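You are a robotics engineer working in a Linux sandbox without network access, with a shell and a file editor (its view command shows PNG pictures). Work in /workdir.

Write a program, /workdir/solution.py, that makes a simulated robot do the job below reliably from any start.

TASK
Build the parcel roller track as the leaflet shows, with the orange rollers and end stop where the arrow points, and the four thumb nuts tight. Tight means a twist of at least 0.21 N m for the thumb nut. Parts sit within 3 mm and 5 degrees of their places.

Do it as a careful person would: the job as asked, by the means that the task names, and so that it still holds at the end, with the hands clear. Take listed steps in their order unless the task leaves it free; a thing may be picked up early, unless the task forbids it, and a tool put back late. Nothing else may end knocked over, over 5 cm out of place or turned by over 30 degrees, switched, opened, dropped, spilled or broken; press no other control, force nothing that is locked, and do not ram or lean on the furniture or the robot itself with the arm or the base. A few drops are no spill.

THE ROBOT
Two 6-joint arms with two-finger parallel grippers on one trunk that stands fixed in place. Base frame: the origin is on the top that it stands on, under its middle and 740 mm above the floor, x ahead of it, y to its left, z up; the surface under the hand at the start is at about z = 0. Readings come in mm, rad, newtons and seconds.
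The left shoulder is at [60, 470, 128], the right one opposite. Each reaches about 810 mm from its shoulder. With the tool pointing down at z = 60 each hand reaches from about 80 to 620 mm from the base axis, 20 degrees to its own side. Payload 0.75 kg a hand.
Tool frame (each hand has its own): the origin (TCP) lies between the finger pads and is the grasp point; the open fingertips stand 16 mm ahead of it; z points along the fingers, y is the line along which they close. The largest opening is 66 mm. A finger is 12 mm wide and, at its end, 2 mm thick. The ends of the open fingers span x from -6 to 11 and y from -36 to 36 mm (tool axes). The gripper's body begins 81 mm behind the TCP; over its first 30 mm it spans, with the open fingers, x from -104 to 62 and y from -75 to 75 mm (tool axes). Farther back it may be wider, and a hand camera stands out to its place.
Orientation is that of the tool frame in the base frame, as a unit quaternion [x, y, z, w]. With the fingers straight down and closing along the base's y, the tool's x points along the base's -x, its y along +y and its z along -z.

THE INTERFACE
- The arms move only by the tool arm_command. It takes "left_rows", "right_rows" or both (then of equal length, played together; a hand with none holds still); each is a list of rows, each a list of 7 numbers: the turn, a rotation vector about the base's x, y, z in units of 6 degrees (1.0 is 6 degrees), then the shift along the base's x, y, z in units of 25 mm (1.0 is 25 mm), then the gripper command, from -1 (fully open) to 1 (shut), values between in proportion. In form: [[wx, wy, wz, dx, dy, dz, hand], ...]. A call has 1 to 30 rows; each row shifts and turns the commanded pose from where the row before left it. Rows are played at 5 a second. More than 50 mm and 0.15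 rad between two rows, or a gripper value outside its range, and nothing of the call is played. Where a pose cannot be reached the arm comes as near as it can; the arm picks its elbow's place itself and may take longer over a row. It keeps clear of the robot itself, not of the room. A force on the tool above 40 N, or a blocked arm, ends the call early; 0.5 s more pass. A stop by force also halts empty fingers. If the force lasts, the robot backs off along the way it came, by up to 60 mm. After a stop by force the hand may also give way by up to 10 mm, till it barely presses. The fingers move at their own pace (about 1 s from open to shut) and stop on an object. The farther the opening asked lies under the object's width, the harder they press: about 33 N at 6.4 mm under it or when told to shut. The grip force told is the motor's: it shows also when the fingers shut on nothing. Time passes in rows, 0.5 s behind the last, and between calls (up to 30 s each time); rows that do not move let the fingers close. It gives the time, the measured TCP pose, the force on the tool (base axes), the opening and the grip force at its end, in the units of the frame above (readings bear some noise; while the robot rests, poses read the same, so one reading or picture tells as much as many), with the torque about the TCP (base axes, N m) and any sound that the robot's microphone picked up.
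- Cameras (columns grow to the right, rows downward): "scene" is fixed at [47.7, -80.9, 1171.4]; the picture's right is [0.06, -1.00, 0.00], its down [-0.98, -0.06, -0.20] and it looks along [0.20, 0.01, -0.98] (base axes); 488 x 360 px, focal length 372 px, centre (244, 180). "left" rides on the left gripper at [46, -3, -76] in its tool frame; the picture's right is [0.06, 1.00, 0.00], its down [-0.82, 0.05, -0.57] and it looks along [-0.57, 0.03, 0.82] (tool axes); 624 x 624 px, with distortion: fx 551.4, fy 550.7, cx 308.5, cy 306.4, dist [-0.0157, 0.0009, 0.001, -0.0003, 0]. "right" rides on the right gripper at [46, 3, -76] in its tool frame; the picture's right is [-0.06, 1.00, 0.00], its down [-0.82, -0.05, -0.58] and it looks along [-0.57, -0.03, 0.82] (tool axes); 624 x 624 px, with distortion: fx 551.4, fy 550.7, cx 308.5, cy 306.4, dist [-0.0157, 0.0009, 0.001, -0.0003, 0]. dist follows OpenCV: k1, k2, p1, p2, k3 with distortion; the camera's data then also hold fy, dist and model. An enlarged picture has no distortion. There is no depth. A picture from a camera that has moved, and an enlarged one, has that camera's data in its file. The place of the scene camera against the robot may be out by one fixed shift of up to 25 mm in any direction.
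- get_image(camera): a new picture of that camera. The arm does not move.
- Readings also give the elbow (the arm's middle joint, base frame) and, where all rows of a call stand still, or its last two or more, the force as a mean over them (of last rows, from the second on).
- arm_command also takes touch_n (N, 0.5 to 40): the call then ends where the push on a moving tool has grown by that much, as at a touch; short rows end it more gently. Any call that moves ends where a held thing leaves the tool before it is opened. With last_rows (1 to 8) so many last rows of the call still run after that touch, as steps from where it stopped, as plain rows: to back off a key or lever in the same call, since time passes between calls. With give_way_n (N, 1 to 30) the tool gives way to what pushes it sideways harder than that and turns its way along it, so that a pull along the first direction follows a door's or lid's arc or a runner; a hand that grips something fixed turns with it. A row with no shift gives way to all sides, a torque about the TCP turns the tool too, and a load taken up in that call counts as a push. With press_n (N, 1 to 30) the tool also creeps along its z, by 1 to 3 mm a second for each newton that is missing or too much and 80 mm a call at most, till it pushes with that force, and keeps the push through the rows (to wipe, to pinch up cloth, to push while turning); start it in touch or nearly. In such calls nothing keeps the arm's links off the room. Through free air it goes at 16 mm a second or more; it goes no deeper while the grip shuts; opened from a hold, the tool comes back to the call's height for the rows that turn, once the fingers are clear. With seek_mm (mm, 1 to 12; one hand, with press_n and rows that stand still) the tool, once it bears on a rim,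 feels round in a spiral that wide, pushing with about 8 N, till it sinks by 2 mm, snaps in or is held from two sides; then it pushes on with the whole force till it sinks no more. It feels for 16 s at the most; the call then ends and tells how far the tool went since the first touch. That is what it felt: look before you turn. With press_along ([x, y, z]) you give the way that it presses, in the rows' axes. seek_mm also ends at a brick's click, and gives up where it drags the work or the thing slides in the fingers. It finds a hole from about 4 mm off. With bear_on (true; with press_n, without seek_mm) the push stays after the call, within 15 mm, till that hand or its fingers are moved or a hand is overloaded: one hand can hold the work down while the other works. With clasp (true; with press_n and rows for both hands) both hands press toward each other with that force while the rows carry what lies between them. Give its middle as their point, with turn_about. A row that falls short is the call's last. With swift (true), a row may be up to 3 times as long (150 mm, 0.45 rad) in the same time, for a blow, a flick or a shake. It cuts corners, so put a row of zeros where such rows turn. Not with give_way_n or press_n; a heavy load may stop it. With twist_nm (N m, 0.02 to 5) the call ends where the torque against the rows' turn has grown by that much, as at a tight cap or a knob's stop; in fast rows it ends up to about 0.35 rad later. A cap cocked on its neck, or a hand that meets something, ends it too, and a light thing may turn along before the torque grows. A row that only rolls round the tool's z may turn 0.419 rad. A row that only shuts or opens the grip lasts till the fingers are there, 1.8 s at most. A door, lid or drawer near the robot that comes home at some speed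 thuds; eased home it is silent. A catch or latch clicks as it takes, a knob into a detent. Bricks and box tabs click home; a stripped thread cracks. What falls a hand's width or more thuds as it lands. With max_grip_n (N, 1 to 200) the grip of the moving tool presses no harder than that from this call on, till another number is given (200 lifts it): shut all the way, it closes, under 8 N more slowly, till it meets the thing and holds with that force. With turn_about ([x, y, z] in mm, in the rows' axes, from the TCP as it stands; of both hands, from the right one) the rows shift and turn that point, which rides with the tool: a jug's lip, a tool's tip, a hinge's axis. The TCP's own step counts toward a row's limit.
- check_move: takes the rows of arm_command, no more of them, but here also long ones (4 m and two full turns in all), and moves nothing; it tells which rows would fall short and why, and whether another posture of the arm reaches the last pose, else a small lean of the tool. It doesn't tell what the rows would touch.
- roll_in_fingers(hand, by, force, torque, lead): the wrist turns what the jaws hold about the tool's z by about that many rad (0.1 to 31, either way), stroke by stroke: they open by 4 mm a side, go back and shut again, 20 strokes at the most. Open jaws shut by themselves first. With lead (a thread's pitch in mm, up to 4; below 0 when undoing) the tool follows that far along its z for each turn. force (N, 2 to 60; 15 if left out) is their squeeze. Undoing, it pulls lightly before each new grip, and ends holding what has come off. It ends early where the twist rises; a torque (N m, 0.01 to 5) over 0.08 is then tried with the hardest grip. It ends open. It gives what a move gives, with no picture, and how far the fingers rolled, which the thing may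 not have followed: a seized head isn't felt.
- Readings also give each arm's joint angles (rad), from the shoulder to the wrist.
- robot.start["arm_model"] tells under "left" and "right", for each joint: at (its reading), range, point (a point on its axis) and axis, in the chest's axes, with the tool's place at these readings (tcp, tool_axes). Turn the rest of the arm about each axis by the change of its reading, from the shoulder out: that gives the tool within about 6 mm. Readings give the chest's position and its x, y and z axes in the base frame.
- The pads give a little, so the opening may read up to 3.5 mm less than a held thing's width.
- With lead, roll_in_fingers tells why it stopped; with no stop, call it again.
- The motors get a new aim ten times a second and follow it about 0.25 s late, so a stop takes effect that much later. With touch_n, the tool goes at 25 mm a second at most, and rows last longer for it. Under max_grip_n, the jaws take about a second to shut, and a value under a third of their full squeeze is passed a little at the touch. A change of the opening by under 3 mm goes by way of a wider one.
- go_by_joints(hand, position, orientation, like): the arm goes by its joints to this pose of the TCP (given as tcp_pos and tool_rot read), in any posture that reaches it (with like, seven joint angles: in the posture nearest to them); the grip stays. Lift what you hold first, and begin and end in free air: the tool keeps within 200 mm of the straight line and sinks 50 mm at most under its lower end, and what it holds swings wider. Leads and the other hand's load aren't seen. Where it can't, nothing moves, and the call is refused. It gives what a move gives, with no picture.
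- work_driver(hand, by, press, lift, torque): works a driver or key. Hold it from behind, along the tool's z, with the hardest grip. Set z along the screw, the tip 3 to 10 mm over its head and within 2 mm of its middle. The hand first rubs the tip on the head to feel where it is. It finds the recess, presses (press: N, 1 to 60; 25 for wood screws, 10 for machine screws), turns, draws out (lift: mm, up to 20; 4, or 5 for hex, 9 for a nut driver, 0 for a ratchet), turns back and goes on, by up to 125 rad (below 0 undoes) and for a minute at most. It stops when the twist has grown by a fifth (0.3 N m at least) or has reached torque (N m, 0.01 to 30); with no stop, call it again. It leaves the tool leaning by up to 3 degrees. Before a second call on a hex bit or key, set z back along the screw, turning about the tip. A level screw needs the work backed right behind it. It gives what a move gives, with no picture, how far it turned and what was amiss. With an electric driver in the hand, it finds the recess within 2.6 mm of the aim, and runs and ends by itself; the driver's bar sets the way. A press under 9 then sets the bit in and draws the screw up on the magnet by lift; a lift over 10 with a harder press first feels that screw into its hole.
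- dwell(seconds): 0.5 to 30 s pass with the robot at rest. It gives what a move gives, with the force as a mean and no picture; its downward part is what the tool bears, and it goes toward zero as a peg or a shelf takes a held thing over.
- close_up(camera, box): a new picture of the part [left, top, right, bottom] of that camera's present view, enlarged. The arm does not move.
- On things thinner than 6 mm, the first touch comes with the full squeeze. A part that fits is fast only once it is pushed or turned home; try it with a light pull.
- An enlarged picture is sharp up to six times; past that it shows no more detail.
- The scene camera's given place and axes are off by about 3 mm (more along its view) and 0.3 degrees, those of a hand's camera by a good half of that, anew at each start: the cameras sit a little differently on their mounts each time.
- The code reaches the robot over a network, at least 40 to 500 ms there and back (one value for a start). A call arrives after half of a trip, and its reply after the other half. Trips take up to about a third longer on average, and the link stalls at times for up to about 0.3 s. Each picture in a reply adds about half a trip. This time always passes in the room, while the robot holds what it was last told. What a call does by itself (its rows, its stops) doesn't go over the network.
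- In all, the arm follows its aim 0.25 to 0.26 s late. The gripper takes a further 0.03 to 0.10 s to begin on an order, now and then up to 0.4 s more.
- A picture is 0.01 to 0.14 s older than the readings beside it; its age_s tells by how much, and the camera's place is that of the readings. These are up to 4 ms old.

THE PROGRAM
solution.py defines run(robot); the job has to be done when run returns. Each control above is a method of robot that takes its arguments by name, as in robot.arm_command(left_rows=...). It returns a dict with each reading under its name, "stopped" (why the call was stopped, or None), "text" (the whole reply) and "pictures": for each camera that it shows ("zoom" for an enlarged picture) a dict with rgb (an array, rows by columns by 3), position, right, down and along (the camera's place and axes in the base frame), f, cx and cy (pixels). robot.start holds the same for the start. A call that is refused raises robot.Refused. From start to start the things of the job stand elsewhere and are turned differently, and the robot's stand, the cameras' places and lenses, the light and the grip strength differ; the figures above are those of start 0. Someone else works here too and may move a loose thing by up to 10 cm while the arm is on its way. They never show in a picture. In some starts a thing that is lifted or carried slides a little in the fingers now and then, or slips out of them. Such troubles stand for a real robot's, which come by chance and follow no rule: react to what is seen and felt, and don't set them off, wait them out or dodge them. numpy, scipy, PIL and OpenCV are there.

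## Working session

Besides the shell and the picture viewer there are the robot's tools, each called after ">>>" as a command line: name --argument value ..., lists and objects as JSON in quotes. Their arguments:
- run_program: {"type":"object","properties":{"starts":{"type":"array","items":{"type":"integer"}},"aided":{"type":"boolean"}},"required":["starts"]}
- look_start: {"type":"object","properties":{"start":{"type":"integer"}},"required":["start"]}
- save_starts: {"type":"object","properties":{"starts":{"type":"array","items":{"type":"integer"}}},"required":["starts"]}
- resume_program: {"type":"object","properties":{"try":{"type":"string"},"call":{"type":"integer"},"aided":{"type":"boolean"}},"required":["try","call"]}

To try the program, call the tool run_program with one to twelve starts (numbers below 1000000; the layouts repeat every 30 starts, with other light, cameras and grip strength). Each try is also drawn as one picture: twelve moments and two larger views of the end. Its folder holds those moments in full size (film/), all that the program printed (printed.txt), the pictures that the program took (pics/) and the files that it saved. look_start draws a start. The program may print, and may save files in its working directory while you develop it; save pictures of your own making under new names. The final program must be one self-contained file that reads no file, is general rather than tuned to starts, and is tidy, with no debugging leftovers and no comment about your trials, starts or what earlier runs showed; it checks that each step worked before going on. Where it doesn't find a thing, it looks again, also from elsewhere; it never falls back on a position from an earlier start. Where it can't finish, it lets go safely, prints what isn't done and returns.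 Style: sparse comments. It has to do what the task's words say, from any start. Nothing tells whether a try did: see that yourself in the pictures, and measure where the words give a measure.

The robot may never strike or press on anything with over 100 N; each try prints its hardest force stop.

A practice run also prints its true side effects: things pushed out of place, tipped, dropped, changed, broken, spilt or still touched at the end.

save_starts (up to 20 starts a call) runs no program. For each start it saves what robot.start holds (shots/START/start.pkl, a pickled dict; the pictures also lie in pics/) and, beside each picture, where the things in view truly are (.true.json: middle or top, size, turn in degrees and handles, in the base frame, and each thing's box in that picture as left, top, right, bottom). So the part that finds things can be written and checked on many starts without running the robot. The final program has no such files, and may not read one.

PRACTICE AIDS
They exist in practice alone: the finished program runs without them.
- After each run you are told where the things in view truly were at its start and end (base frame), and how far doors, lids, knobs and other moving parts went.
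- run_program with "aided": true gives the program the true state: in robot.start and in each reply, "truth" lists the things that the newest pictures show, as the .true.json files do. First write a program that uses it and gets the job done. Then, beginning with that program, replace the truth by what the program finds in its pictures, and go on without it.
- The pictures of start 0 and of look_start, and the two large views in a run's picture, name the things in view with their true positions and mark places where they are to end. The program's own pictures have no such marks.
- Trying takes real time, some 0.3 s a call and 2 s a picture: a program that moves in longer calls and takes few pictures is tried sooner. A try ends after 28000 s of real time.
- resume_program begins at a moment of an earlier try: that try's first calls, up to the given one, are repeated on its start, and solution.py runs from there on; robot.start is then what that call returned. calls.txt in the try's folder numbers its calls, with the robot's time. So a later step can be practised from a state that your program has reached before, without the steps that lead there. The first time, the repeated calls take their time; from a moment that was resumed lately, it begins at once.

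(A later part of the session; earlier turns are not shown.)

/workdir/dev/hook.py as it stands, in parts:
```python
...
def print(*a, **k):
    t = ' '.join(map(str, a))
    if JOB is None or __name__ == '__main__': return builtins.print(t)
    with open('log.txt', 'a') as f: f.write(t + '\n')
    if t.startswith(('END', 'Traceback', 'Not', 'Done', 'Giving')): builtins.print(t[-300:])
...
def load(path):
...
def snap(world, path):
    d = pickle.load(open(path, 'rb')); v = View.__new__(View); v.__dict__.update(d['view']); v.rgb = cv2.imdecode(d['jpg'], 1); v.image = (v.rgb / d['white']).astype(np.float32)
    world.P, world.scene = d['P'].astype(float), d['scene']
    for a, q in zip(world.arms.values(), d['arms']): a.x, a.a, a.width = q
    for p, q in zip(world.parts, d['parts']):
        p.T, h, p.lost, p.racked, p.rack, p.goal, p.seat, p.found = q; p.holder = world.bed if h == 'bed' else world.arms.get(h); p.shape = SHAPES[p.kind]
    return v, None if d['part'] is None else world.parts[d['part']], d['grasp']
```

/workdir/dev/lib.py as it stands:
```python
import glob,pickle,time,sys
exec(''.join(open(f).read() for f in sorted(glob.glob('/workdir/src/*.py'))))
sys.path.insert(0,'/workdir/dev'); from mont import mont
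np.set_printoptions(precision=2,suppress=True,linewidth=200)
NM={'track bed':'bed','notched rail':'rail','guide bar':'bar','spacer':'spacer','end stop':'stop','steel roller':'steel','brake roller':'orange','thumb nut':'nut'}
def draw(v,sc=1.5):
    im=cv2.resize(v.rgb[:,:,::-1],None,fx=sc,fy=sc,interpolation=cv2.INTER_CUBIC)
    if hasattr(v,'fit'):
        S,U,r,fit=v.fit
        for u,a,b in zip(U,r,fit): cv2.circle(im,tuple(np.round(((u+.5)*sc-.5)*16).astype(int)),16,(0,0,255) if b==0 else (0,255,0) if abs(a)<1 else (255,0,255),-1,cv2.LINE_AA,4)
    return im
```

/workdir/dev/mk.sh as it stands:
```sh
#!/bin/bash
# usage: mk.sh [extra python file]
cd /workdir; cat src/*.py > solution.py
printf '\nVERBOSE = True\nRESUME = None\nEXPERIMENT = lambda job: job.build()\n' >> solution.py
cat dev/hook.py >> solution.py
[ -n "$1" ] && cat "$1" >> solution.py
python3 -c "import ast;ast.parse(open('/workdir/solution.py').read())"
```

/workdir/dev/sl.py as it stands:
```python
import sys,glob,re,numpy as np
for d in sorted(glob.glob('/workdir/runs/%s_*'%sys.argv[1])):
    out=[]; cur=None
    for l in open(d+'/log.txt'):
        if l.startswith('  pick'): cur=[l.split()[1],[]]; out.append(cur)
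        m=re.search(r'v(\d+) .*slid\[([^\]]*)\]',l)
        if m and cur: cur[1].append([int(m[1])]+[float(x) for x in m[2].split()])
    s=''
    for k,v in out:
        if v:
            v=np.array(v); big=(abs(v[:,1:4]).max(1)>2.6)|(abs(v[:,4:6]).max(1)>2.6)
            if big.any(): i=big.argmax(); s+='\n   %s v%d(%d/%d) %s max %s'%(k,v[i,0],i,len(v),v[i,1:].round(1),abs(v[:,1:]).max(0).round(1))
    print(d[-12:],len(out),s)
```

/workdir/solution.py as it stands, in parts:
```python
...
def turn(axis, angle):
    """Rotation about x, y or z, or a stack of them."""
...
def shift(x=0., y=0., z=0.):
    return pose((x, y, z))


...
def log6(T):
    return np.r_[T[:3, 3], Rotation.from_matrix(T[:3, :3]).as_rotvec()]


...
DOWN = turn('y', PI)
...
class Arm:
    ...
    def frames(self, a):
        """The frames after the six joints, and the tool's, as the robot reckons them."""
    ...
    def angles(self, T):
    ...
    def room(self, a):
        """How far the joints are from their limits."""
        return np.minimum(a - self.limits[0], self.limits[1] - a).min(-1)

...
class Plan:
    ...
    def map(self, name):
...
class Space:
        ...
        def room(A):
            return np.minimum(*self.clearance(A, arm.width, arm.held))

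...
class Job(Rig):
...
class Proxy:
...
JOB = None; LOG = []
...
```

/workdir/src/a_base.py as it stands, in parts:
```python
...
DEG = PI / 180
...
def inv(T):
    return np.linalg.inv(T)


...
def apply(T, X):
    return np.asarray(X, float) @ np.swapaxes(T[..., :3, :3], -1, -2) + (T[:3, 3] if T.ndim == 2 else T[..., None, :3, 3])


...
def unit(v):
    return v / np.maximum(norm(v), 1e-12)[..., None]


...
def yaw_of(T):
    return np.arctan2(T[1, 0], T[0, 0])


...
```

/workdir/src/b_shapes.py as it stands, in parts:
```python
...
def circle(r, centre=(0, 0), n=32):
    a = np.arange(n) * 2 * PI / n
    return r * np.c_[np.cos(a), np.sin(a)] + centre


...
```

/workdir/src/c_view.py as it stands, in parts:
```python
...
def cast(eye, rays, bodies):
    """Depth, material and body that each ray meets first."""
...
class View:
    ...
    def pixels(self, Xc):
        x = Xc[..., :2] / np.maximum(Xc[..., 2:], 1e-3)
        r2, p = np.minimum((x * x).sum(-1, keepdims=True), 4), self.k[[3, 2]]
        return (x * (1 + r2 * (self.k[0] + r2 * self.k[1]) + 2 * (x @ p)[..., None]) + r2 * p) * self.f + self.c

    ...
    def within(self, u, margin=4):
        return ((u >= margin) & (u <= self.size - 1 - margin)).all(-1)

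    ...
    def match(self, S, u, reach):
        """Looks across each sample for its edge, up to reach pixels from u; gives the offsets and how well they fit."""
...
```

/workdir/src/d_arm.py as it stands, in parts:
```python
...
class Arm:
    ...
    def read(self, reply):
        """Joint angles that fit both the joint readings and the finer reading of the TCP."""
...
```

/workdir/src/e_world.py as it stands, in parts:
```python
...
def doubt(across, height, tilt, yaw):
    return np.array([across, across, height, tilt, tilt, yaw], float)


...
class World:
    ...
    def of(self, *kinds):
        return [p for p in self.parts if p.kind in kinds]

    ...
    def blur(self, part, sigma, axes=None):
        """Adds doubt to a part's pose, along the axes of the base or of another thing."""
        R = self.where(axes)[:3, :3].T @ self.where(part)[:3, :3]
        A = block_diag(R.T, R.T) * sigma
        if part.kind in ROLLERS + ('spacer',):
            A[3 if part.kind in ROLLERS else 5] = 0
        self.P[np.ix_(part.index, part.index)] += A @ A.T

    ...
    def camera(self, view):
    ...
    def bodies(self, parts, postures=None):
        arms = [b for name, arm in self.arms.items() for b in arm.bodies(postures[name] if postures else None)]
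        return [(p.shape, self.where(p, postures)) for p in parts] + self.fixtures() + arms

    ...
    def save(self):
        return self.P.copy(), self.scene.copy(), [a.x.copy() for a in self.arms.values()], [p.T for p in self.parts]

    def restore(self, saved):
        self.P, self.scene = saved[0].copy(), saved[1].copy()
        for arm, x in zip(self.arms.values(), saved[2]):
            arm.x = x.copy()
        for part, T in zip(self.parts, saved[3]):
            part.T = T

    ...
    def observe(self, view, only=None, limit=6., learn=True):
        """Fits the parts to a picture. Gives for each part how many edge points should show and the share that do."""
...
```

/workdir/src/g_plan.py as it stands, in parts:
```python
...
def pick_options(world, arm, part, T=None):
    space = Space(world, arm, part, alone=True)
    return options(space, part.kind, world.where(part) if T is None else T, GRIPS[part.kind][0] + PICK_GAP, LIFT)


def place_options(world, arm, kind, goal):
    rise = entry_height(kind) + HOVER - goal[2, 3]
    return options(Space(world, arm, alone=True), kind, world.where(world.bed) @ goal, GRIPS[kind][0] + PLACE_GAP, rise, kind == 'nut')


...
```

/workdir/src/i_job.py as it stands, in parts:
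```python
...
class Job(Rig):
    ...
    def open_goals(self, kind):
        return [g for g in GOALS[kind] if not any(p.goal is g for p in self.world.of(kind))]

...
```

View /workdir/view/a.png

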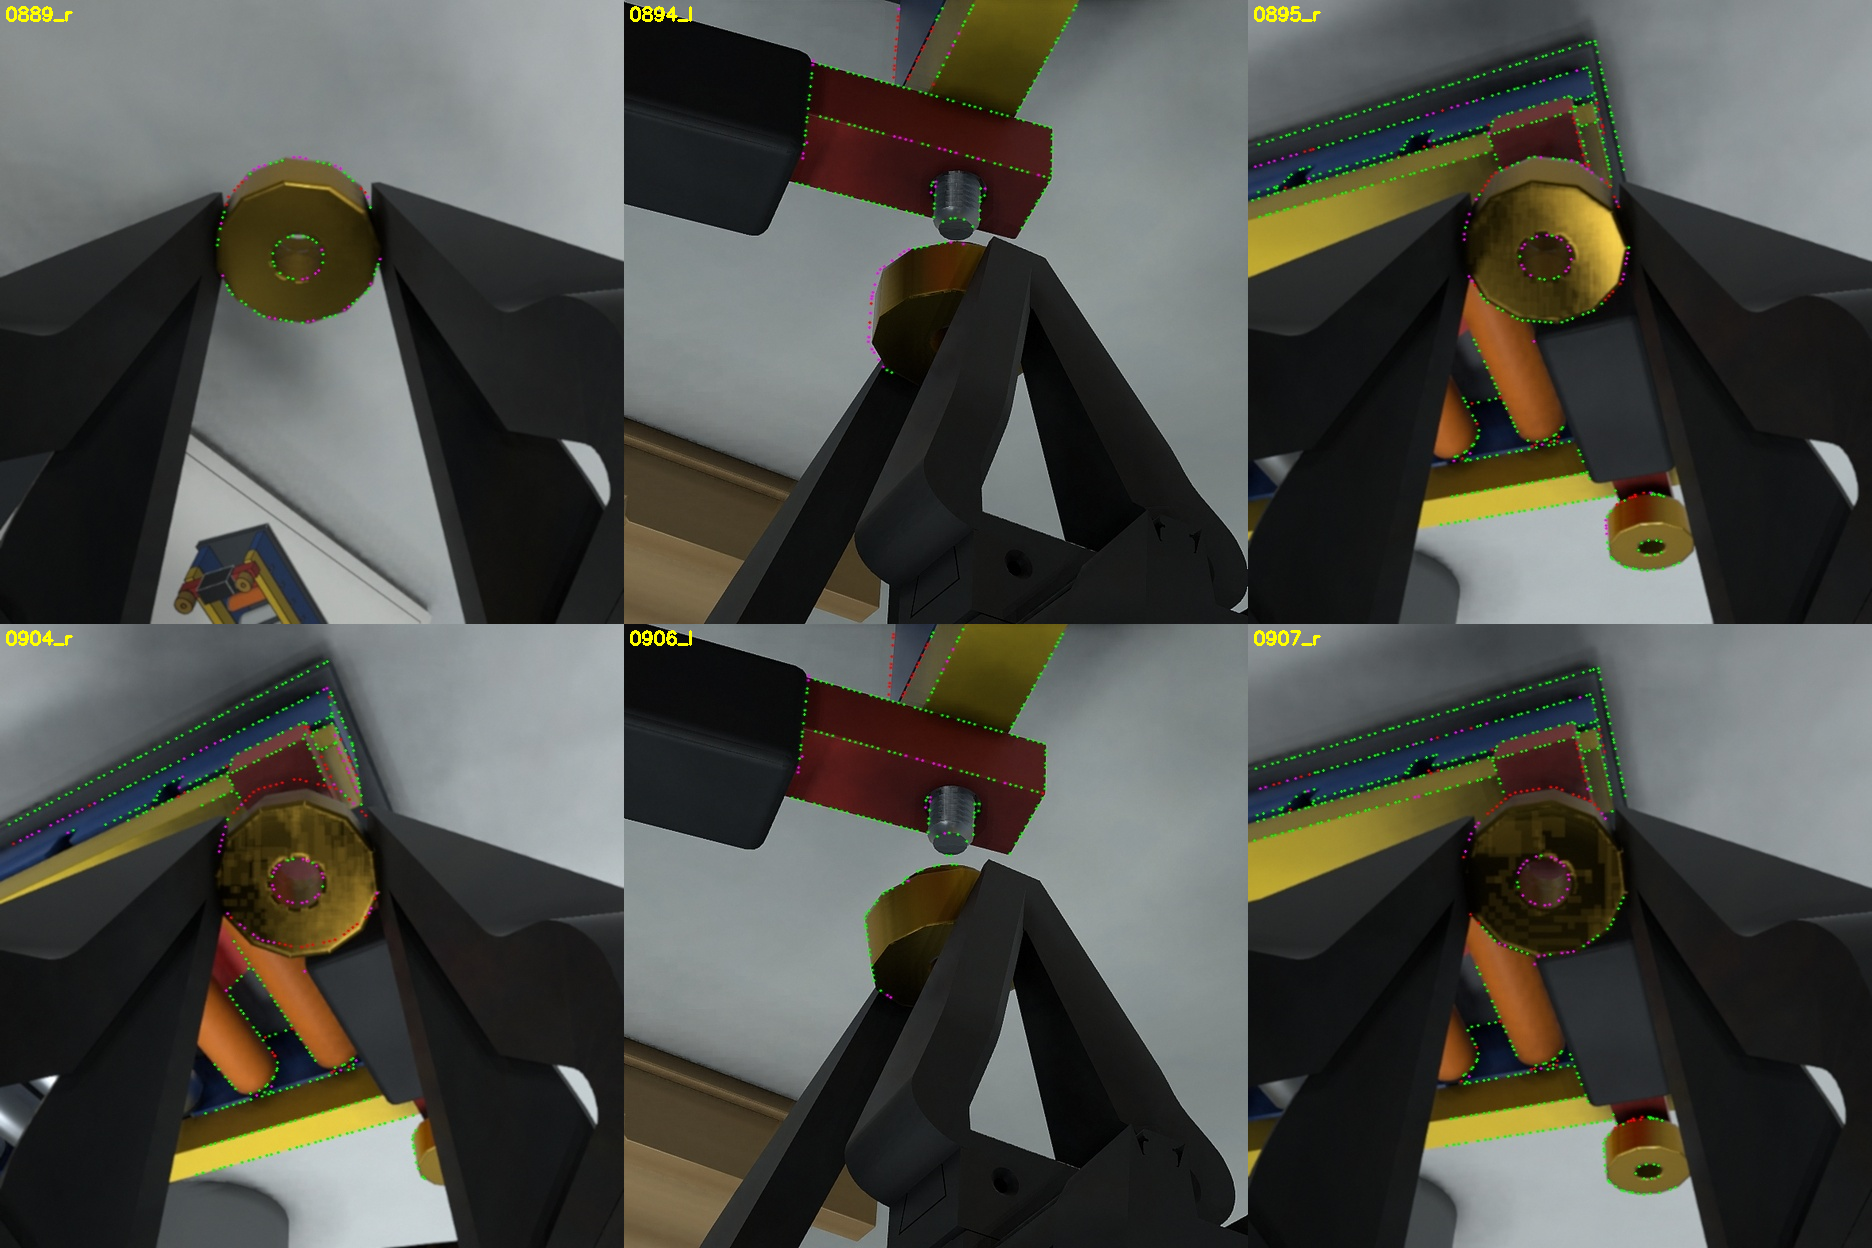

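```bash
cd /workdir && python3 dev/sl.py 030 | cut -c1-170 | awk '{k=$1" "$2; c[k]++; if (c[k]<=4) print}' | head -70; cat dev/t6.py | head -50; cat dev/st.py
```

```text
/030_start10 11 
   rail v81(7/9) [-0.2 -0.7 -2.2  0.1  2.8  0.2] max [0.2 0.7 2.2 0.1 2.8 0.3]
/030_start11 18 
   rail v124(5/11) [ 0.4 -0.5  1.  -0.2  2.8  0.1] max [0.8 0.6 1.4 0.4 7.1 0.2]
   bar v482(7/9) [-1.1 -0.5 -0.   0.1  2.9  0.1] max [1.1 0.5 0.3 0.1 2.9 0.2]
   nut v1074(5/7) [ 2.2 -0.7 -0.  -0.2 -3.1 -1.6] max [ 2.2  0.9  0.4  0.3  3.1 10.9]
/030_start12 20 
/030_start13 20 
   nut v598(0/3) [ 2.  -0.4  2.8 -0.1 -0.1 -9.1] max [2.2 0.4 2.8 0.1 0.1 9.1]
/030_start14 20 
   nut v655(9/31) [-0.4  0.2  0.6  0.  -6.4  1.6] max [ 1.7  0.3  2.2  1.1  6.5 27.5]
/030_start15 20 
   steel v227(1/5) [ 2.8 -0.8 -0.2 -0.   0.8  0.2] max [2.8 0.8 2.  0.  0.8 0.3]
/030_start16 12 
   bar v448(9/13) [-0.3 -0.8  0.2 -0.4  3.2  0. ] max [0.4 0.8 0.4 0.4 3.3 0.1]
   bar v495(5/15) [14.5  0.   1.5 -0.1 -1.8 -0.1] max [19.2  0.   1.5  0.2  2.6  0.2]
/030_start17 19 
   rail v79(7/9) [-0.4  0.8 -0.4 -0.1  2.8 -0. ] max [0.4 0.8 0.4 0.1 2.8 0.2]
   nut v733(1/7) [ 3.1  1.  -0.4 -0.1 -0.3 13.8] max [ 3.6  1.1  0.5  0.1  0.4 13.8]
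   nut v906(5/48) [  2.   -0.1  -0.4   0.1 -13.1   3.1] max [ 6.4  1.   2.2  5.5 21.3 27.6]
/030_start18 2 
/030_start19 11 
   rail v150(7/9) [-0.8 -0.3 -0.3  0.1  2.6  0. ] max [0.8 0.3 0.3 0.1 2.6 0.2]
   bar v455(11/15) [ 0.1  0.2 -0.1  0.2 -2.7 -0.1] max [0.4 0.2 0.4 0.2 2.8 1. ]
/030_start20 21 
s/030_start9 19 
exec(open('/workdir/dev/lib.py').read())
import json
def truth_world(n):
    S=pickle.load(open('shots/%d/start.pkl'%n,'rb')); W=World(S); tr=[]
    for c in('scene','left','right'):
        J=json.load(open('shots/%d/pics/000_%s.true.json'%(n,c))); J=J if isinstance(J,list) else J['things']
        for t in J:
            if not any(t['name']==q['name'] and t['centre']==q['centre'] for q in tr): tr.append(t)
    for t in tr:
        k=NM[t['name']]; p=[p for p in W.of(k) if p.lost][0]
        W.lay(p,flat(*t['centre'][:2],t['centre'][2],(t['yaw']+90*(k in ROLLERS+('stop',)))*DEG)); p.found=True
    W.fixtures(); r=min(W.of('steel','orange'),key=lambda p:p.lost); mid=r.T[1,3]-390*np.sign(r.T[1,3]); x=min(p.T[0,3] for p in W.of('steel','orange') if not p.lost)
    foot=487 if any(abs(p.T[0,3]-v)<3 for p in W.of('steel','orange') if not p.lost for v in (207,)) or min(p.T[0,3] for p in W.of('orange') if not p.lost or True) in range(260,270) else 537
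    W.leaflets=[shift(foot,mid+y)@turn('y',.58) for y in(-790,0,790)]; W.back=foot
    return W
if __name__=='__main__':
  for n in eval(sys.argv[1]):
    W=truth_world(n); out=[]; t=time.time(); W.fixtures()
    for kind,goals in GOALS.items():
        goals=list(goals)
        while goals and any(p.goal is None and not p.lost for p in W.of(kind)):
            try: m=next_move(W,kind,goals)
            except Trouble as e: out.append('FAIL-'+kind); break
            tilt=lambda T: np.arccos(-T[2,2])/DEG
            if m.goal is None: W.lay(m.part,m.end); out.append('RELAY-%s(%d,%d)%.0f'%(kind[:3],*m.end[:2,3],m.cost))
            else:
                W.put(m.part,W.bed.T@m.end,W.bed,np.zeros(6)); m.part.goal=m.goal; goals=[g for g in goals if g is not m.goal]
                if m.cost>9: out.append('%s%s:%.0f/%.0f°'%(kind[:3],m.arm.name[0],m.cost,tilt(m.end@m.grasp)))
    print(n,'%.0fs'%(time.time()-t),'bed %d,%d'%tuple(W.bed.T[:2,3]),'back %d'%W.back,' '.join(out),flush=True)
import glob,sys
exec(''.join(open(f).read() for f in sorted(glob.glob('/workdir/src/*.py'))))
VERBOSE=True
exec(open('/workdir/dev/hook.py').read())
sys.path.insert(0,'/workdir/dev'); from mont import mont
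```

```bash
cd /workdir && awk '/== bar/{c++} c>=2' runs/030_start16/log.txt | sed -n 1,48p | cut -c1-200; cat > dev/t30.py <<'E'
exec(open('/workdir/dev/st.py').read())
for run,kind in (('030_start16','stop'),('030_start14','nut'),('030_start20','stop')):
    J,n=load(glob.glob('/workdir/runs/%s/state_*_end.pkl'%run)[0]); W=J.world
    print(run,'leaflet',W.leaflets[1][:3,3],'bed',W.bed.T[:2,3])
    part=[p for p in W.of(kind) if p.goal is None][0]; print(' part',part.T[:3,3],yaw_of(part.T)/DEG)
    for arm in J.arms:
        print(' ',arm.name,'pick',pick_options(W,arm,part)[0].round(1),'\n   place',place_options(W,arm,kind,J.open_goals(kind)[0])[0].round(1))
E
python3 dev/t30.py
```

```text
== bar call 461 t 650 lost []
  pick bar right at [ 376. -253.] cost 4.2 tilt 10 -> [  0. -60.  41.]
      g464 z78.2 e[ 0.53 -0.45 -0.09] r[ 0.07 -0.14 -0.16] f[ 1. -0.  2.]
   v465 r sh0.46 bed(156.6 35.2 83.83) bar 139:0.56 low:
      g467 z41.2 e[ 0.55 -0.47 -0.89] r[-0.13 -0.24 -0.13] f[ 1. -0.  1.]
   v468 r sh0.53 bed(156.6 35.2 83.83) bar 162:0.62 low:
      g469 z27.2 e[-0.37  0.27  0.17] r[0.06 0.17 0.14] f[0. 1. 1.]
      g470 z21.2 e[-0.73 -0.86 -0.21] r[-0.1   0.15  0.  ] f[ 0. -0.  2.]
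      g471 z21.2 e[1.11 0.48 0.68] r[ 0.01 -0.12 -0.13] f[-2. -2. -0.]
      g472 z21.2 e[-0.2   0.49  0.35] r[0.04 0.19 0.15] f[ 2.  2. -1.]
      g474 z86.1 e[-0.22 -1.06 -0.62] r[-0.37  0.17 -0.15] f[ 0.  2. -3.]
   v475 r sh0.49 bed(156.6 35.2 83.83) bar 141:0.60 slid[ 0.97 -0.04 -0.18 -0.12  0.01  0.15] sd[1.23 0.79 0.84 0.36 0.28 0.13] low:
      g480 z115.5 e[-0.27 -0.72 -1.68] r[-0.45  0.14  0.03] f[-2. -4. -1.]
      g482 z108.5 e[-0.48  0.83  0.72] r[0.2  0.2  0.12] f[2. 5. 0.]
   v483 l sh0.62 bed(156.0 34.7 83.90) bar 117:0.30 slid[ 1.01  0.01  0.31 -0.16 -0.09  0.12] sd[1.05 0.26 0.34 0.34 0.11 0.12] low:bed0.37 bar0.30 ste0.48
   v484 r sh0.67 bed(156.0 34.7 83.90) bar 140:0.65 slid[ 1.01  0.01  0.31 -0.16 -0.09  0.12] sd[1.05 0.26 0.34 0.34 0.11 0.12] low:
      g485 z107.0 e[0.54 0.47 0.73] r[ 0.33 -0.02  0.07] f[1. 4. 0.]
   v486 l sh0.60 bed(155.9 34.7 83.90) bar 123:0.26 slid[ 1.07  0.02  0.41 -0.18 -0.09  0.1 ] sd[0.97 0.23 0.3  0.33 0.1  0.11] low:bed0.33 bar0.26
   v487 r sh0.67 bed(155.9 34.7 83.90) bar 141:0.65 slid[ 1.07  0.02  0.41 -0.18 -0.09  0.1 ] sd[0.97 0.23 0.3  0.33 0.1  0.11] low:
      g488 z104.4 e[ 0.35 -1.6  -1.54] r[-0.45  0.06  0.  ] f[-0. -2.  1.]
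      g489 z104.4 e[0.78 0.58 0.34] r[ 0.15  0.03 -0.05] f[ 0.  2. -3.]
      g490 z101.4 e[0.23 0.83 1.6 ] r[ 0.16 -0.06 -0.13] f[1. 0. 2.]
      g491 z101.4 e[-0.3  -0.02 -0.66] r[-0.08 -0.02 -0.18] f[ 1.  2. -0.]
      g492 z101.4 e[-0.3   0.12 -0.78] r[ 0.04 -0.01 -0.2 ] f[ 1.  3. -2.]
      g493 z101.4 e[-0.19  0.04 -0.5 ] r[ 0.04 -0.05 -0.19] f[ 2.  1. -2.]
      g494 z91.9 e[0.26 0.29 2.77] r[ 0.25 -0.03  0.29] f[ 1. -0.  3.]
   v495 l sh0.56 bed(156.1 34.8 83.88) bar 157:0.20 slid[14.54  0.01  1.48 -0.11 -1.77 -0.09] sd[1.05 0.28 0.29 0.52 0.11 0.13] low:bed0.26 bar0.20
   v496 r sh0.81 bed(156.1 34.8 83.88) bar 154:0.97 slid[14.54  0.01  1.48 -0.11 -1.77 -0.09] sd[1.05 0.28 0.29 0.52 0.11 0.13] low:
      g497 z114.8 e[ 1.49 -1.39  1.23] r[-0.05 -0.17 -0.12] f[-0.  1. -4.]
      g498 z107.3 e[-0.93 -0.09 -0.79] r[-0.05  0.21  0.03] f[ 2.  6. -1.]
   v499 l sh0.72 bed(155.9 34.7 83.92) bar 120:0.71 slid[19.08 -0.01  1.16 -0.17 -2.57 -0.07] sd[0.43 0.28 0.28 0.51 0.1  0.11] low:
   v500 r sh0.88 bed(155.9 34.7 83.92) bar 147:1.00 slid[19.08 -0.01  1.16 -0.17 -2.57 -0.07] sd[0.43 0.28 0.28 0.51 0.1  0.11] low:
      g501 z107.0 e[-0.3  -0.69  0.01] r[-0.23 -0.22  0.22] f[ 1.  4. -2.]
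      g502 z107.0 e[-0.02  0.94  0.32] r[ 0.21 -0.33  0.02] f[-1. -3. -1.]
      g503 z107.0 e[-0.72  0.52  0.39] r[ 0.11 -0.    0.12] f[-1. -1. -1.]
      g504 z107.0 e[-0.58 -0.67 -1.11] r[-0.14  0.05 -0.13] f[ 0.  2. -1.]
      g505 z107.0 e[-0.29 -0.33  0.8 ] r[-0.15  0.04 -0.03] f[-1. -4. -2.]
   v506 l sh0.71 bed(155.9 34.6 83.93) bar 122:0.80 slid[19.16 -0.01  1.2  -0.17 -2.58 -0.06] sd[0.34 0.24 0.25 0.46 0.09 0.1 ] low:bed0.42
   v507 r sh0.87 bed(155.9 34.6 83.93) bar 147:0.99 slid[19.16 -0.01  1.2  -0.17 -2.58 -0.06] sd[0.34 0.24 0.25 0.46 0.09 0.1 ] low:
      g508 z104.5 e[-0.2  -0.49 -1.34] r[ 0.02 -0.05 -0.07] f[0. 2. 0.]
      g509 z101.5 e[ 0.11  0.59 -0.23] r[ 0.08 -0.07 -0.07] f[-0. -1. -1.]
      g510 z92.0 e[0.1  0.16 0.1 ] r[-0.03  0.02 -0.04] f[0. 0. 0.]
   v511 l sh0.80 bed(155.7 34.4 83.96) bar 168:0.96 slid[19.11  0.    1.15 -0.14 -2.57 -0.05] sd[0.3  0.24 0.26 0.38 0.09 0.1 ] low:
   v512 r sh0.79 bed(155.7 34.4 83.96) bar 147:0.99 slid[19.11  0.    1.15 -0.14 -2.57 -0.05] sd[0.3  0.24 0.26 0.38 0.09 0.1 ] low:
      g513 z86.2 e[ 0.3  -0.42 -0.07] r[ 0.15 -0.03 -0.04] f[-0.  0.  1.]
      g514 z78.7 e[ 0.51 -0.76  0.79] r[ 0.26 -0.17 -0.07] f[2. 0. 2.]
   v515 l sh0.71 bed(155.6 34.4 83.95) bar 221:0.79 slid[19.07  0.01  1.25 -0.16 -2.58 -0.04] sd[0.3  0.24 0.27 0.28 0.09 0.11] low:bed0.25
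   v516 r sh0.73 bed(155.6 34.4 83.95) bar 139:0.99 slid[19.07  0.01  1.25 -0.16 -2.58 -0.04] sd[0.3  0.24 0.27 0.28 0.09 0.11] low:
030_start16 leaflet [535.04 -16.65   0.  ] bed [156.28  34.82]
 part [502.71  33.    -0.  ] 88.26829249127672
  left pick [inf inf inf inf inf inf inf inf inf] 
   place [1.1 1.  1.2 1.  1.2 1.1 1.3 1.1 1.5]
  right pick [inf inf inf inf inf inf inf inf inf] 
   place [inf inf inf inf inf inf inf inf inf]
030_start14 leaflet [639.24   5.41   0.  ] bed [184.34  21.84]
 part [405.53  19.7   -0.01] 22.186299254797998
  left pick [inf 1.8 1.2 1.5 1.  inf 1.5 inf inf] 
   place [inf inf inf inf inf inf inf inf inf]
  right pick [inf 3.4 2.1 1.9 1.1 inf 1.5 inf inf] 
   place [inf inf inf inf inf inf inf inf inf]
030_start20 leaflet [524.01  54.66   0.  ] bed [285.7   65.61]
 part [110.15  54.83  -0.  ] -89.83773954305144
  left pick [inf inf 2.  3.9 1.5 inf inf inf inf] 
   place [inf inf inf inf inf inf inf 2.1 2.2]
  right pick [inf 2.9 inf inf inf inf inf inf inf] 
   place [1.1 1.1 1.1 1.2 1.2 1.3 1.2 1.2 1.4]
```

```bash
cd /workdir && cat > dev/t31.py <<'E'
exec(open('/workdir/dev/st.py').read())
ims=[]
for run in ('030_start14','030_start16','030_start20','030_start10'):
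    J,n=load(glob.glob('/workdir/runs/%s/state_*_end.pkl'%run)[0]); W=J.world
    c=[]
    for f in sorted(glob.glob('/workdir/runs/%s/snap/*.pkl'%run)):
        v,_,_=snap(W,f)
        if v.camera=='scene': continue
        Tc=W.camera(v)[0]; Xc=apply(inv(Tc),[[0,0,0],[0,0,120]]); u=v.pixels(Xc)
        if v.within(u,60).all() and (Xc[:,2]>50).all():
            h=cast(Tc[:3,3],np.array([[0,0,0],[0,0,120.]])-Tc[:3,3],[b for a in W.arms.values() for b in a.bodies(v.postures[a.name])])[2]
            c.append(((h>=0).sum()*1000+Xc[0,2],f))
    c.sort(); print(run,c[:3])
    for _,f in c[:1]+c[3:4]:
        v,_,_=snap(W,f); Tc=W.camera(v)[0]; im=v.rgb[:,:,::-1].copy()
        for r,z,col in ((20,60,(0,0,255)),(20,120,(0,0,255)),(20,180,(0,0,255)),(45,0,(0,255,0))):
            X=np.c_[circle(r),np.full(32,z)]; cv2.polylines(im,[v.pixels(apply(inv(Tc),X)).round().astype(np.int32)],True,col,1)
        ims.append(cv2.resize(im,(624,624)))
while len(ims)<6: ims.append(ims[0]*0)
cv2.imwrite('/workdir/view/a.png',np.vstack([np.hstack(ims[:3]),np.hstack(ims[3:6])]))
E
python3 dev/t31.py
```

```text
030_start14 [(np.float64(299.74382772234935), '/workdir/runs/030_start14/snap/0543.pkl'), (np.float64(425.7979686824063), '/workdir/runs/030_start14/snap/0077.pkl'), (np.float64(425.97094067942237), '/workdir/runs/030_start14/snap/0073.pkl')]
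030_start16 [(np.float64(389.0191841244712), '/workdir/runs/030_start16/snap/0024.pkl'), (np.float64(426.2989309762564), '/workdir/runs/030_start16/snap/0453.pkl'), (np.float64(426.62022446113417), '/workdir/runs/030_start16/snap/0448.pkl')]
030_start20 [(np.float64(1550.9950154713897), '/workdir/runs/030_start20/snap/0470.pkl'), (np.float64(1551.0350465092424), '/workdir/runs/030_start20/snap/0474.pkl'), (np.float64(1551.4197164333248), '/workdir/runs/030_start20/snap/0461.pkl')]
030_start10 [(np.float64(457.71406829435165), '/workdir/runs/030_start10/snap/0020.pkl'), (np.float64(463.14386977436686), '/workdir/runs/030_start10/snap/0077.pkl'), (np.float64(463.15526751623673), '/workdir/runs/030_start10/snap/0081.pkl')]
```

View /workdir/view/a.png

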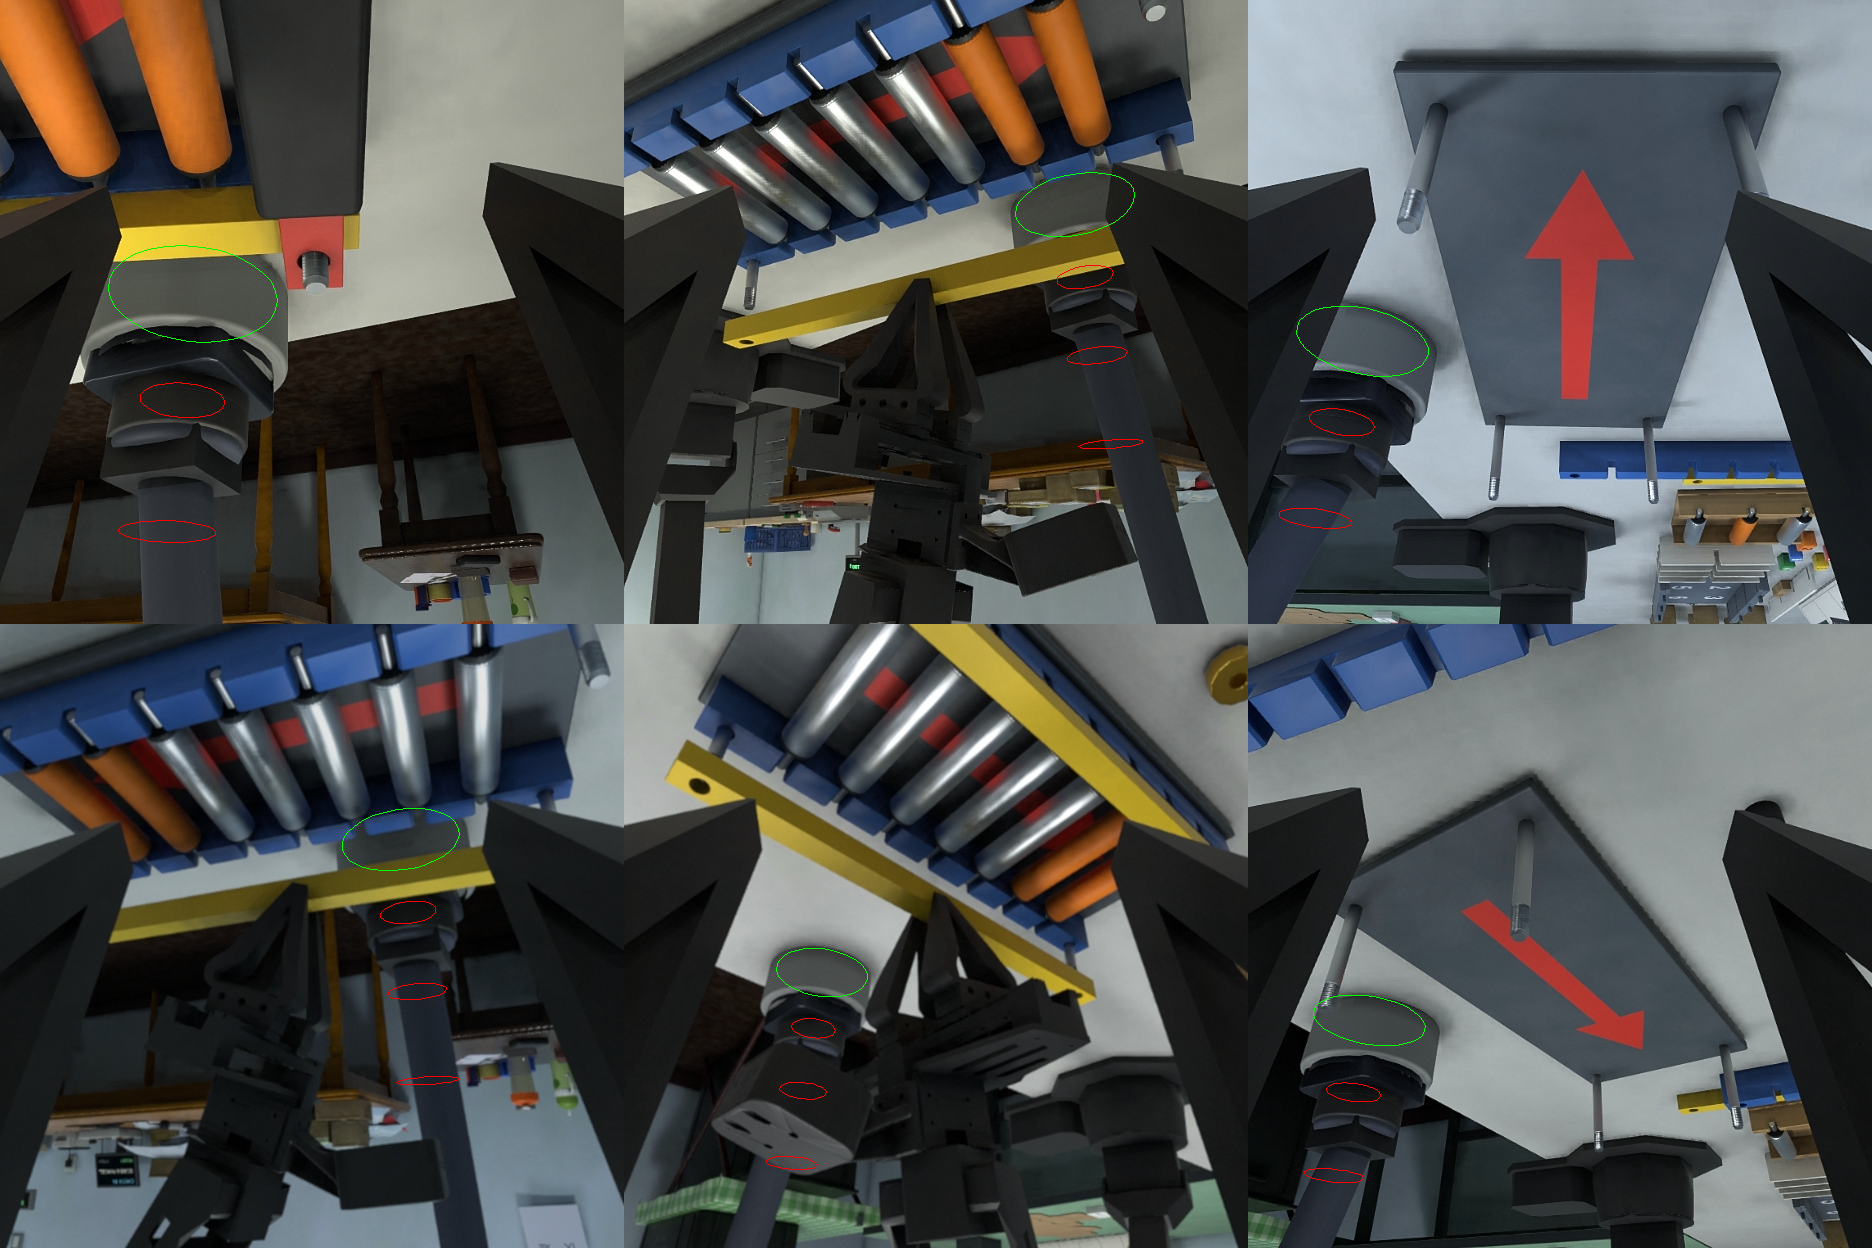

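```bash
cd /workdir && cat > dev/x2.py <<'E'
def run(robot):
    global JOB
    J = Job(Proxy(robot)); r = robot
    def rows(arm, poses):
        T = arm.frames(arm.a)[-1]; out = []
        for P in poses:
            out.append([*map(float, np.r_[log6(P @ inv(T))[3:] / (6 * DEG), (P - T)[:3, 3] / 25]), -1.]); T = P
        return out
    L, R = J.arms
    def show(tag, **k):
        try: t = r.check_move(**k)['text']
        except r.Refused as e: t = 'refused ' + str(e)
        builtins.print(tag, t[:420].replace('\n', ' ; '))
    for x, y in (88, -94), (70, -70), (60, -120):
        a = R.angles(shift(x, y, 88) @ DOWN); a[5] = -2.6
        A = [R.a + (a - R.a) * t for t in (.3, .6)]
        poses = [shift(z=100) @ R.frames(q)[-1] for q in A] + [shift(z=150) @ R.frames(a)[-1]] + [R.frames(a + [0, 0, 0, 0, 0, q])[-1] for q in np.arange(0, 5.3, .4)]
        show('mast %d %d' % (x, y), right_rows=rows(R, poses))
    for gap, pitch, lean in (70, 0, 45), (50, 0, 45), (36, 0, 45), (36, 15, 45), (20, 20, 45), (90, 20, 0), (45, 30, 0):
        k = {}
        for arm in L, R:
            T = shift(270 + arm.side * gap / 2, 0, 190) @ turn('x', -arm.side * lean * DEG) @ turn('y', arm.side * pitch * DEG) @ DOWN @ shift(z=-10)
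            a = arm.angles(T); k[arm.name + '_rows'] = rows(arm, [arm.frames(arm.a + (arm.angles(T @ shift(z=-80)) - arm.a) * t)[-1] for t in (.3, .6, 1)] + [T @ shift(z=-40), T @ shift(z=-20), T])
            builtins.print(a, arm.room(a))
        show('hands %d %d %d' % (gap, pitch, lean), **k)
    builtins.print(L.limits, L.lengths, L.bend)
E
dev/mk.sh; cat dev/x2.py >> solution.py
```

```text
(no output)
```

>>> run_program --starts '[14]' --aided true

```text
start 14: the program ran to its end; ended at 1 s after 10 calls; force stops 0; side effects: none; picture: runs/031_start14/film.png
truly, at the start (base frame, mm): track bed middle [183.0, 26.0, 39.0], turned -106.0 degrees; notched rail middle [381.0, 235.0, 15.0], turned 0.0 degrees; guide bar middle [196.0, 283.0, 8.0], turned -1.0 degrees; spacer middle [330.0, -101.0, 6.0], turned 50.0 degrees; notched rail middle [399.0, -223.0, 15.0], turned 2.0 degrees; guide bar middle [280.0, -275.0, 8.0], turned -174.0 degrees; spacer middle [401.0, 186.0, 6.0], turned -19.0 degrees; end stop middle [456.0, -19.0, 12.0], turned 3.0 degrees; steel roller middle [257.0, 400.0, 24.0], turned 0.0 degrees; steel roller middle [369.0, 400.0, 24.0], turned 0.0 degrees; steel roller middle [371.0, -380.0, 24.0], turned 0.0 degrees; steel roller middle [425.0, 400.0, 24.0], turned 0.0 degrees; brake roller middle [315.0, 400.0, 24.0], turned 0.0 degrees; brake roller middle [313.0, -380.0, 24.0], turned 0.0 degrees; thumb nut middle [458.0, 194.0, 8.0], turned 80.0 degrees; thumb nut middle [404.0, 27.0, 8.0], turned 69.0 degrees
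truly, at the end (base frame, mm): track bed middle [183.0, 26.0, 39.0], turned -106.0 degrees; notched rail middle [381.0, 235.0, 15.0], turned 0.0 degrees; guide bar middle [196.0, 283.0, 8.0], turned -1.0 degrees; spacer middle [330.0, -101.0, 6.0], turned 50.0 degrees; notched rail middle [399.0, -223.0, 15.0], turned 2.0 degrees; guide bar middle [280.0, -275.0, 8.0], turned -174.0 degrees; spacer middle [401.0, 186.0, 6.0], turned -19.0 degrees; end stop middle [456.0, -19.0, 12.0], turned 3.0 degrees; steel roller middle [257.0, 400.0, 24.0], turned 0.0 degrees; steel roller middle [369.0, 400.0, 24.0], turned 0.0 degrees; steel roller middle [371.0, -380.0, 24.0], turned 0.0 degrees; steel roller middle [425.0, 400.0, 24.0], turned 0.0 degrees; brake roller middle [315.0, 400.0, 24.0], turned 0.0 degrees; brake roller middle [313.0, -380.0, 24.0], turned 0.0 degrees; thumb nut middle [458.0, 194.0, 8.0], turned 80.0 degrees; thumb nut middle [404.0, 27.0, 8.0], turned 69.0 degrees
mast 88 -94 right hand would fall short: row 1, 2 (row 1: joint 5 at its end (1 is at the shoulder); short by 36.0 mm and 0.541 rad; another posture of the arm reaches the last pose)
mast 70 -70 right hand would fall short: row 1, 2, 8, 9, 10, 11, 12, 13, 14, 15, 16, 17 (row 1: joint 5 at its end (1 is at the shoulder); short by 47.0 mm and 0.698 rad; another posture of the arm reaches the last pose)
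mast 60 -120 right hand would fall short: row 1, 2 (row 1: joint 5 at its end (1 is at the shoulder); short by 35.0 mm and 0.489 rad; another posture of the arm reaches the last pose)
[-0.92  0.18  1.63 -0.66  0.77 -0.56] 0.46826108374618763
[1.07 0.06 1.8  0.59 0.65 0.71] 0.3493237343741898
hands 70 0 45 every row is in reach
[-0.94  0.17  1.66 -0.66  0.75 -0.58] 0.45063925020369694
[1.05 0.08 1.78 0.61 0.67 0.68] 0.3657021941117779
hands 50 0 45 every row is in reach
[-0.95  0.15  1.68 -0.65  0.74 -0.59] 0.43841628286909423
[1.03 0.09 1.76 0.62 0.68 0.67] 0.3773143475377923
hands 36 0 45 every row is in reach
[-0.86  0.28  1.52 -0.83  1.06 -0.43] 0.7569360061694468
[1.17 0.03 1.85 0.06 0.44 1.24] 0.13905880838177442
hands 36 15 45 every row is in reach
[-0.85  0.31  1.48 -0.87  1.15 -0.41] 0.7307145117141995
[ 1.2   0.04  1.86 -0.2   0.41  1.49] 0.11017261594535804
hands 20 20 45 every row is in reach
[-0.96  0.77  0.56 -0.31  2.   -1.07] -0.11999999999999988
[ 1.37  0.43  1.1  -0.34  1.54  1.37] 0.4262633651856531
hands 90 20 0 left hand would fall short: row 4, 5, 6 (row 4: joint 5 at its end (1 is at the shoulder); short by 50.0 mm and 0.0 rad; no clear posture reaches the last pose from here; it does with the tool turned by [-0.489, 0.0, 0.175] rad about the base axes)
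[-0.95  0.8   0.56 -0.48  2.06 -1.12] -0.11999999999999988
[ 1.4   0.42  1.17 -0.52  1.47  1.43] 0.49136237012619755
hands 45 30 0 left hand would fall short: row 4, 5, 6 (row 4: joint 5 at its end (1 is at the shoulder); short by 54.0 mm and 0.0 rad; no clear posture reaches the last pose from here; it does with the tool turned by [-0.454, 0.0, 0.262] rad about the base axes)
[[-2.99 -1.76  0.68 -1.6   0.3  -2.99]
 [ 2.99  1.16  3.05  1.6   2.14  2.99]] (np.float64(305.9243533947567), np.float64(299.9281747352189), np.float64(199.71965351462035)) 0.19587502657476952
```

```bash
cd /workdir && cp -r src src_030 && cat > dev/t32.py <<'E'
# ends check: shares at sight views, right pose vs shifted along the length
exec(open('/workdir/dev/st.py').read())
import re
def agreement(J, ends, matched):
    w = unit(J[:, :3])[:, [0, 1, 0]] ** 2
    w[:, 2] = ends & (abs(J[:, 0]) > abs(J[:, 1]))
    global NE; NE = w[:,2].sum()
    return ((matched @ w + 3 * matched.mean()) / (w.sum(0) + 3)).min()
for run in sorted(glob.glob('/workdir/runs/030_start*')):
    J,n=load(glob.glob(run+'/state_*_end.pkl')[0]); W=J.world
    L=open(run+'/log.txt').read().split('\n')
    for i,l in enumerate(L):
        if re.match(r'  pick (rail|bar)',l):
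            vs=[int(m.group(1)) for q in L[i+1:i+14] for m in [re.match(r'   v(\d+) ',q)] if m][:3]
            out=[]
            for k in vs:
                try: v,part,_=snap(W,run+'/snap/%04d.pkl'%k)
                except FileNotFoundError: continue
                if part is None or part.lost: continue
                s0=W.save(); r=[]
                for d in (0,12,-12,36,-36,70,-70):
                    W.restore(s0); part.T=part.T@shift(d); W.blur(part,doubt(1,0,0,.003))
                    r.append(W.observe(v,[part],learn=False).get(part,(0,0))[1])
                    if d==0: ne=NE
                out.append('%d:%.2f(%d)/%.2f'%(k,r[0],ne,max(r[1:])))
            print(run[-7:],l[7:18],l.split('tilt')[1][:3],' '.join(out))
E
python3 dev/t32.py
```

```text
start10 rail right   20 49:0.66(8)/0.23 52:0.75(9)/0.24 59:0.72(10)/0.26
start10 rail left a  0  95:0.55(12)/0.31 98:0.67(14)/0.57 103:0.68(0)/0.68
start10 bar right a  20 376:1.00(7)/0.27 379:1.00(8)/0.36 387:0.96(10)/0.60
start10 bar left at  10 417:1.00(10)/0.25 420:1.00(10)/0.25 425:0.99(12)/0.80
start11 rail left a  10 48:0.84(11)/0.30 51:0.96(11)/0.25 59:0.92(14)/0.90
start11 rail right   0  98:0.63(11)/0.33 101:0.83(13)/0.79 106:0.87(0)/0.86
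start11 bar left at  10 389:1.00(10)/0.20 392:1.00(12)/0.20 397:1.00(12)/0.93
start11 bar right a  10 450:1.00(9)/0.29 453:1.00(10)/0.25 458:1.00(12)/0.81
start12 rail right   10 48:0.65(11)/0.29 51:0.47(11)/0.22 56:0.25(6)/0.84
start12 rail left a  0  97:0.83(11)/0.37 100:0.89(13)/0.82 107:0.88(0)/0.89
start12 bar right a  10 395:1.00(9)/0.29 398:1.00(10)/0.25 405:1.00(12)/0.59
start12 bar left at  10 436:1.00(10)/0.21 439:0.98(12)/0.25 444:1.00(12)/0.91
start13 rail right   0  49:0.86(12)/0.33 52:0.88(14)/0.84 57:0.90(0)/0.90
start13 rail left a  0  93:0.89(11)/0.39 96:0.90(13)/0.89 101:0.87(0)/0.86
start13 bar left at  10 366:1.00(10)/0.20 369:1.00(12)/0.32 374:0.99(12)/0.93
start13 bar right a  10 412:1.00(11)/0.31 415:1.00(12)/0.25 420:1.00(12)/0.94
start14 rail left a  10 45:0.81(11)/0.22 48:0.89(11)/0.21 56:0.23(6)/0.86
start14 rail right   0  91:0.82(11)/0.36 94:0.83(13)/0.80
start14 rail right   0  116:0.77(11)/0.28 119:0.86(13)/0.84 124:0.84(0)/0.84
start14 bar right a  10 412:0.21(10)/0.21 418:1.00(10)/0.20 421:1.00(12)/0.20
start14 bar left at  10 418:1.00(10)/0.20 421:1.00(12)/0.20 427:1.00(12)/0.93
start14 bar right a  10 459:0.29(10)/1.00 466:1.00(10)/0.24
start14 bar right a  10 466:1.00(10)/0.24 469:1.00(12)/0.38 477:1.00(12)/0.93
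start15 rail right   10 44:0.83(11)/0.28 47:0.85(11)/0.21
start15 rail right   10 65:0.82(11)/0.26 68:0.80(11)/0.21
start15 rail right   10 87:0.85(11)/0.24 90:0.86(12)/0.19 95:0.91(13)/0.84
start15 rail left a  0  130:0.89(11)/0.29 133:0.81(13)/0.76 138:0.88(0)/0.87
start15 bar right a  10 442:1.00(10)/0.26 445:1.00(12)/0.20 450:0.99(12)/0.79
start15 bar left at  10 503:1.00(12)/0.94 506:1.00(0)/1.00 511:0.99(0)/0.99
start16 rail left a  20 46:0.92(10)/0.23 49:0.98(11)/0.26 54:0.84(11)/0.28
start16 rail right   0  88:0.55(12)/0.33 91:0.58(14)/0.56 97:0.71(0)/0.71
start16 bar left at  20 404:1.00(7)/0.27 407:1.00(10)/0.26 412:1.00(11)/0.79
start16 bar right a  10 465:0.40(9)/0.37 468:0.37(10)/0.31 475:0.18(12)/0.96
start17 rail left a  0  48:0.00(11)/0.13 51:0.86(13)/0.85 56:0.89(0)/0.88
start17 rail right   0  94:0.66(11)/0.34 97:0.86(13)/0.77 102:0.85(0)/0.85
start17 bar right a  10 393:1.00(10)/0.34 396:1.00(12)/0.20 403:0.99(12)/0.59
start17 bar left at  10 437:1.00(10)/0.20 440:1.00(12)/0.32 448:1.00(12)/0.93
start18 rail right   0  47:0.83(11)/0.28 50:0.83(13)/0.80 55:0.88(0)/0.88
start18 rail left a  0  91:0.91(11)/0.31 94:0.88(13)/0.83
start19 rail right   20 44:0.48(10)/0.28 47:0.69(10)/0.22
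start19 rail right   20 66:0.60(10)/0.28 69:0.68(10)/0.28 74:0.65(11)/0.18
start19 rail left a  0  118:0.81(12)/0.32 121:0.87(14)/0.84 126:0.90(0)/0.87
start19 bar right a  20 413:0.21(10)/1.00 416:0.29(10)/1.00 421:0.18(12)/1.00
start20 rail right   10 47:0.66(11)/0.24 50:0.81(11)/0.18 55:0.93(13)/0.87
start20 rail left a  0  101:0.57(12)/0.28 104:0.59(14)/0.54 109:0.55(0)/0.57
start20 bar left at  10 394:1.00(12)/0.95 397:1.00(0)/1.00 404:1.00(0)/1.00
start20 bar right a  10 444:1.00(10)/0.20 447:1.00(12)/0.20 454:1.00(12)/0.81
_start9 rail left a  10 48:0.79(10)/0.23 51:0.88(12)/0.28 56:0.89(13)/0.85
_start9 rail right   0  105:0.70(11)/0.35 108:0.81(13)/0.78 113:0.85(0)/0.84
_start9 bar left at  10 378:1.00(10)/0.34 381:1.00(12)/0.21 388:0.99(12)/0.59
_start9 bar right a  10 460:1.00(10)/0.20 463:1.00(12)/0.25 468:0.99(12)/0.59
```

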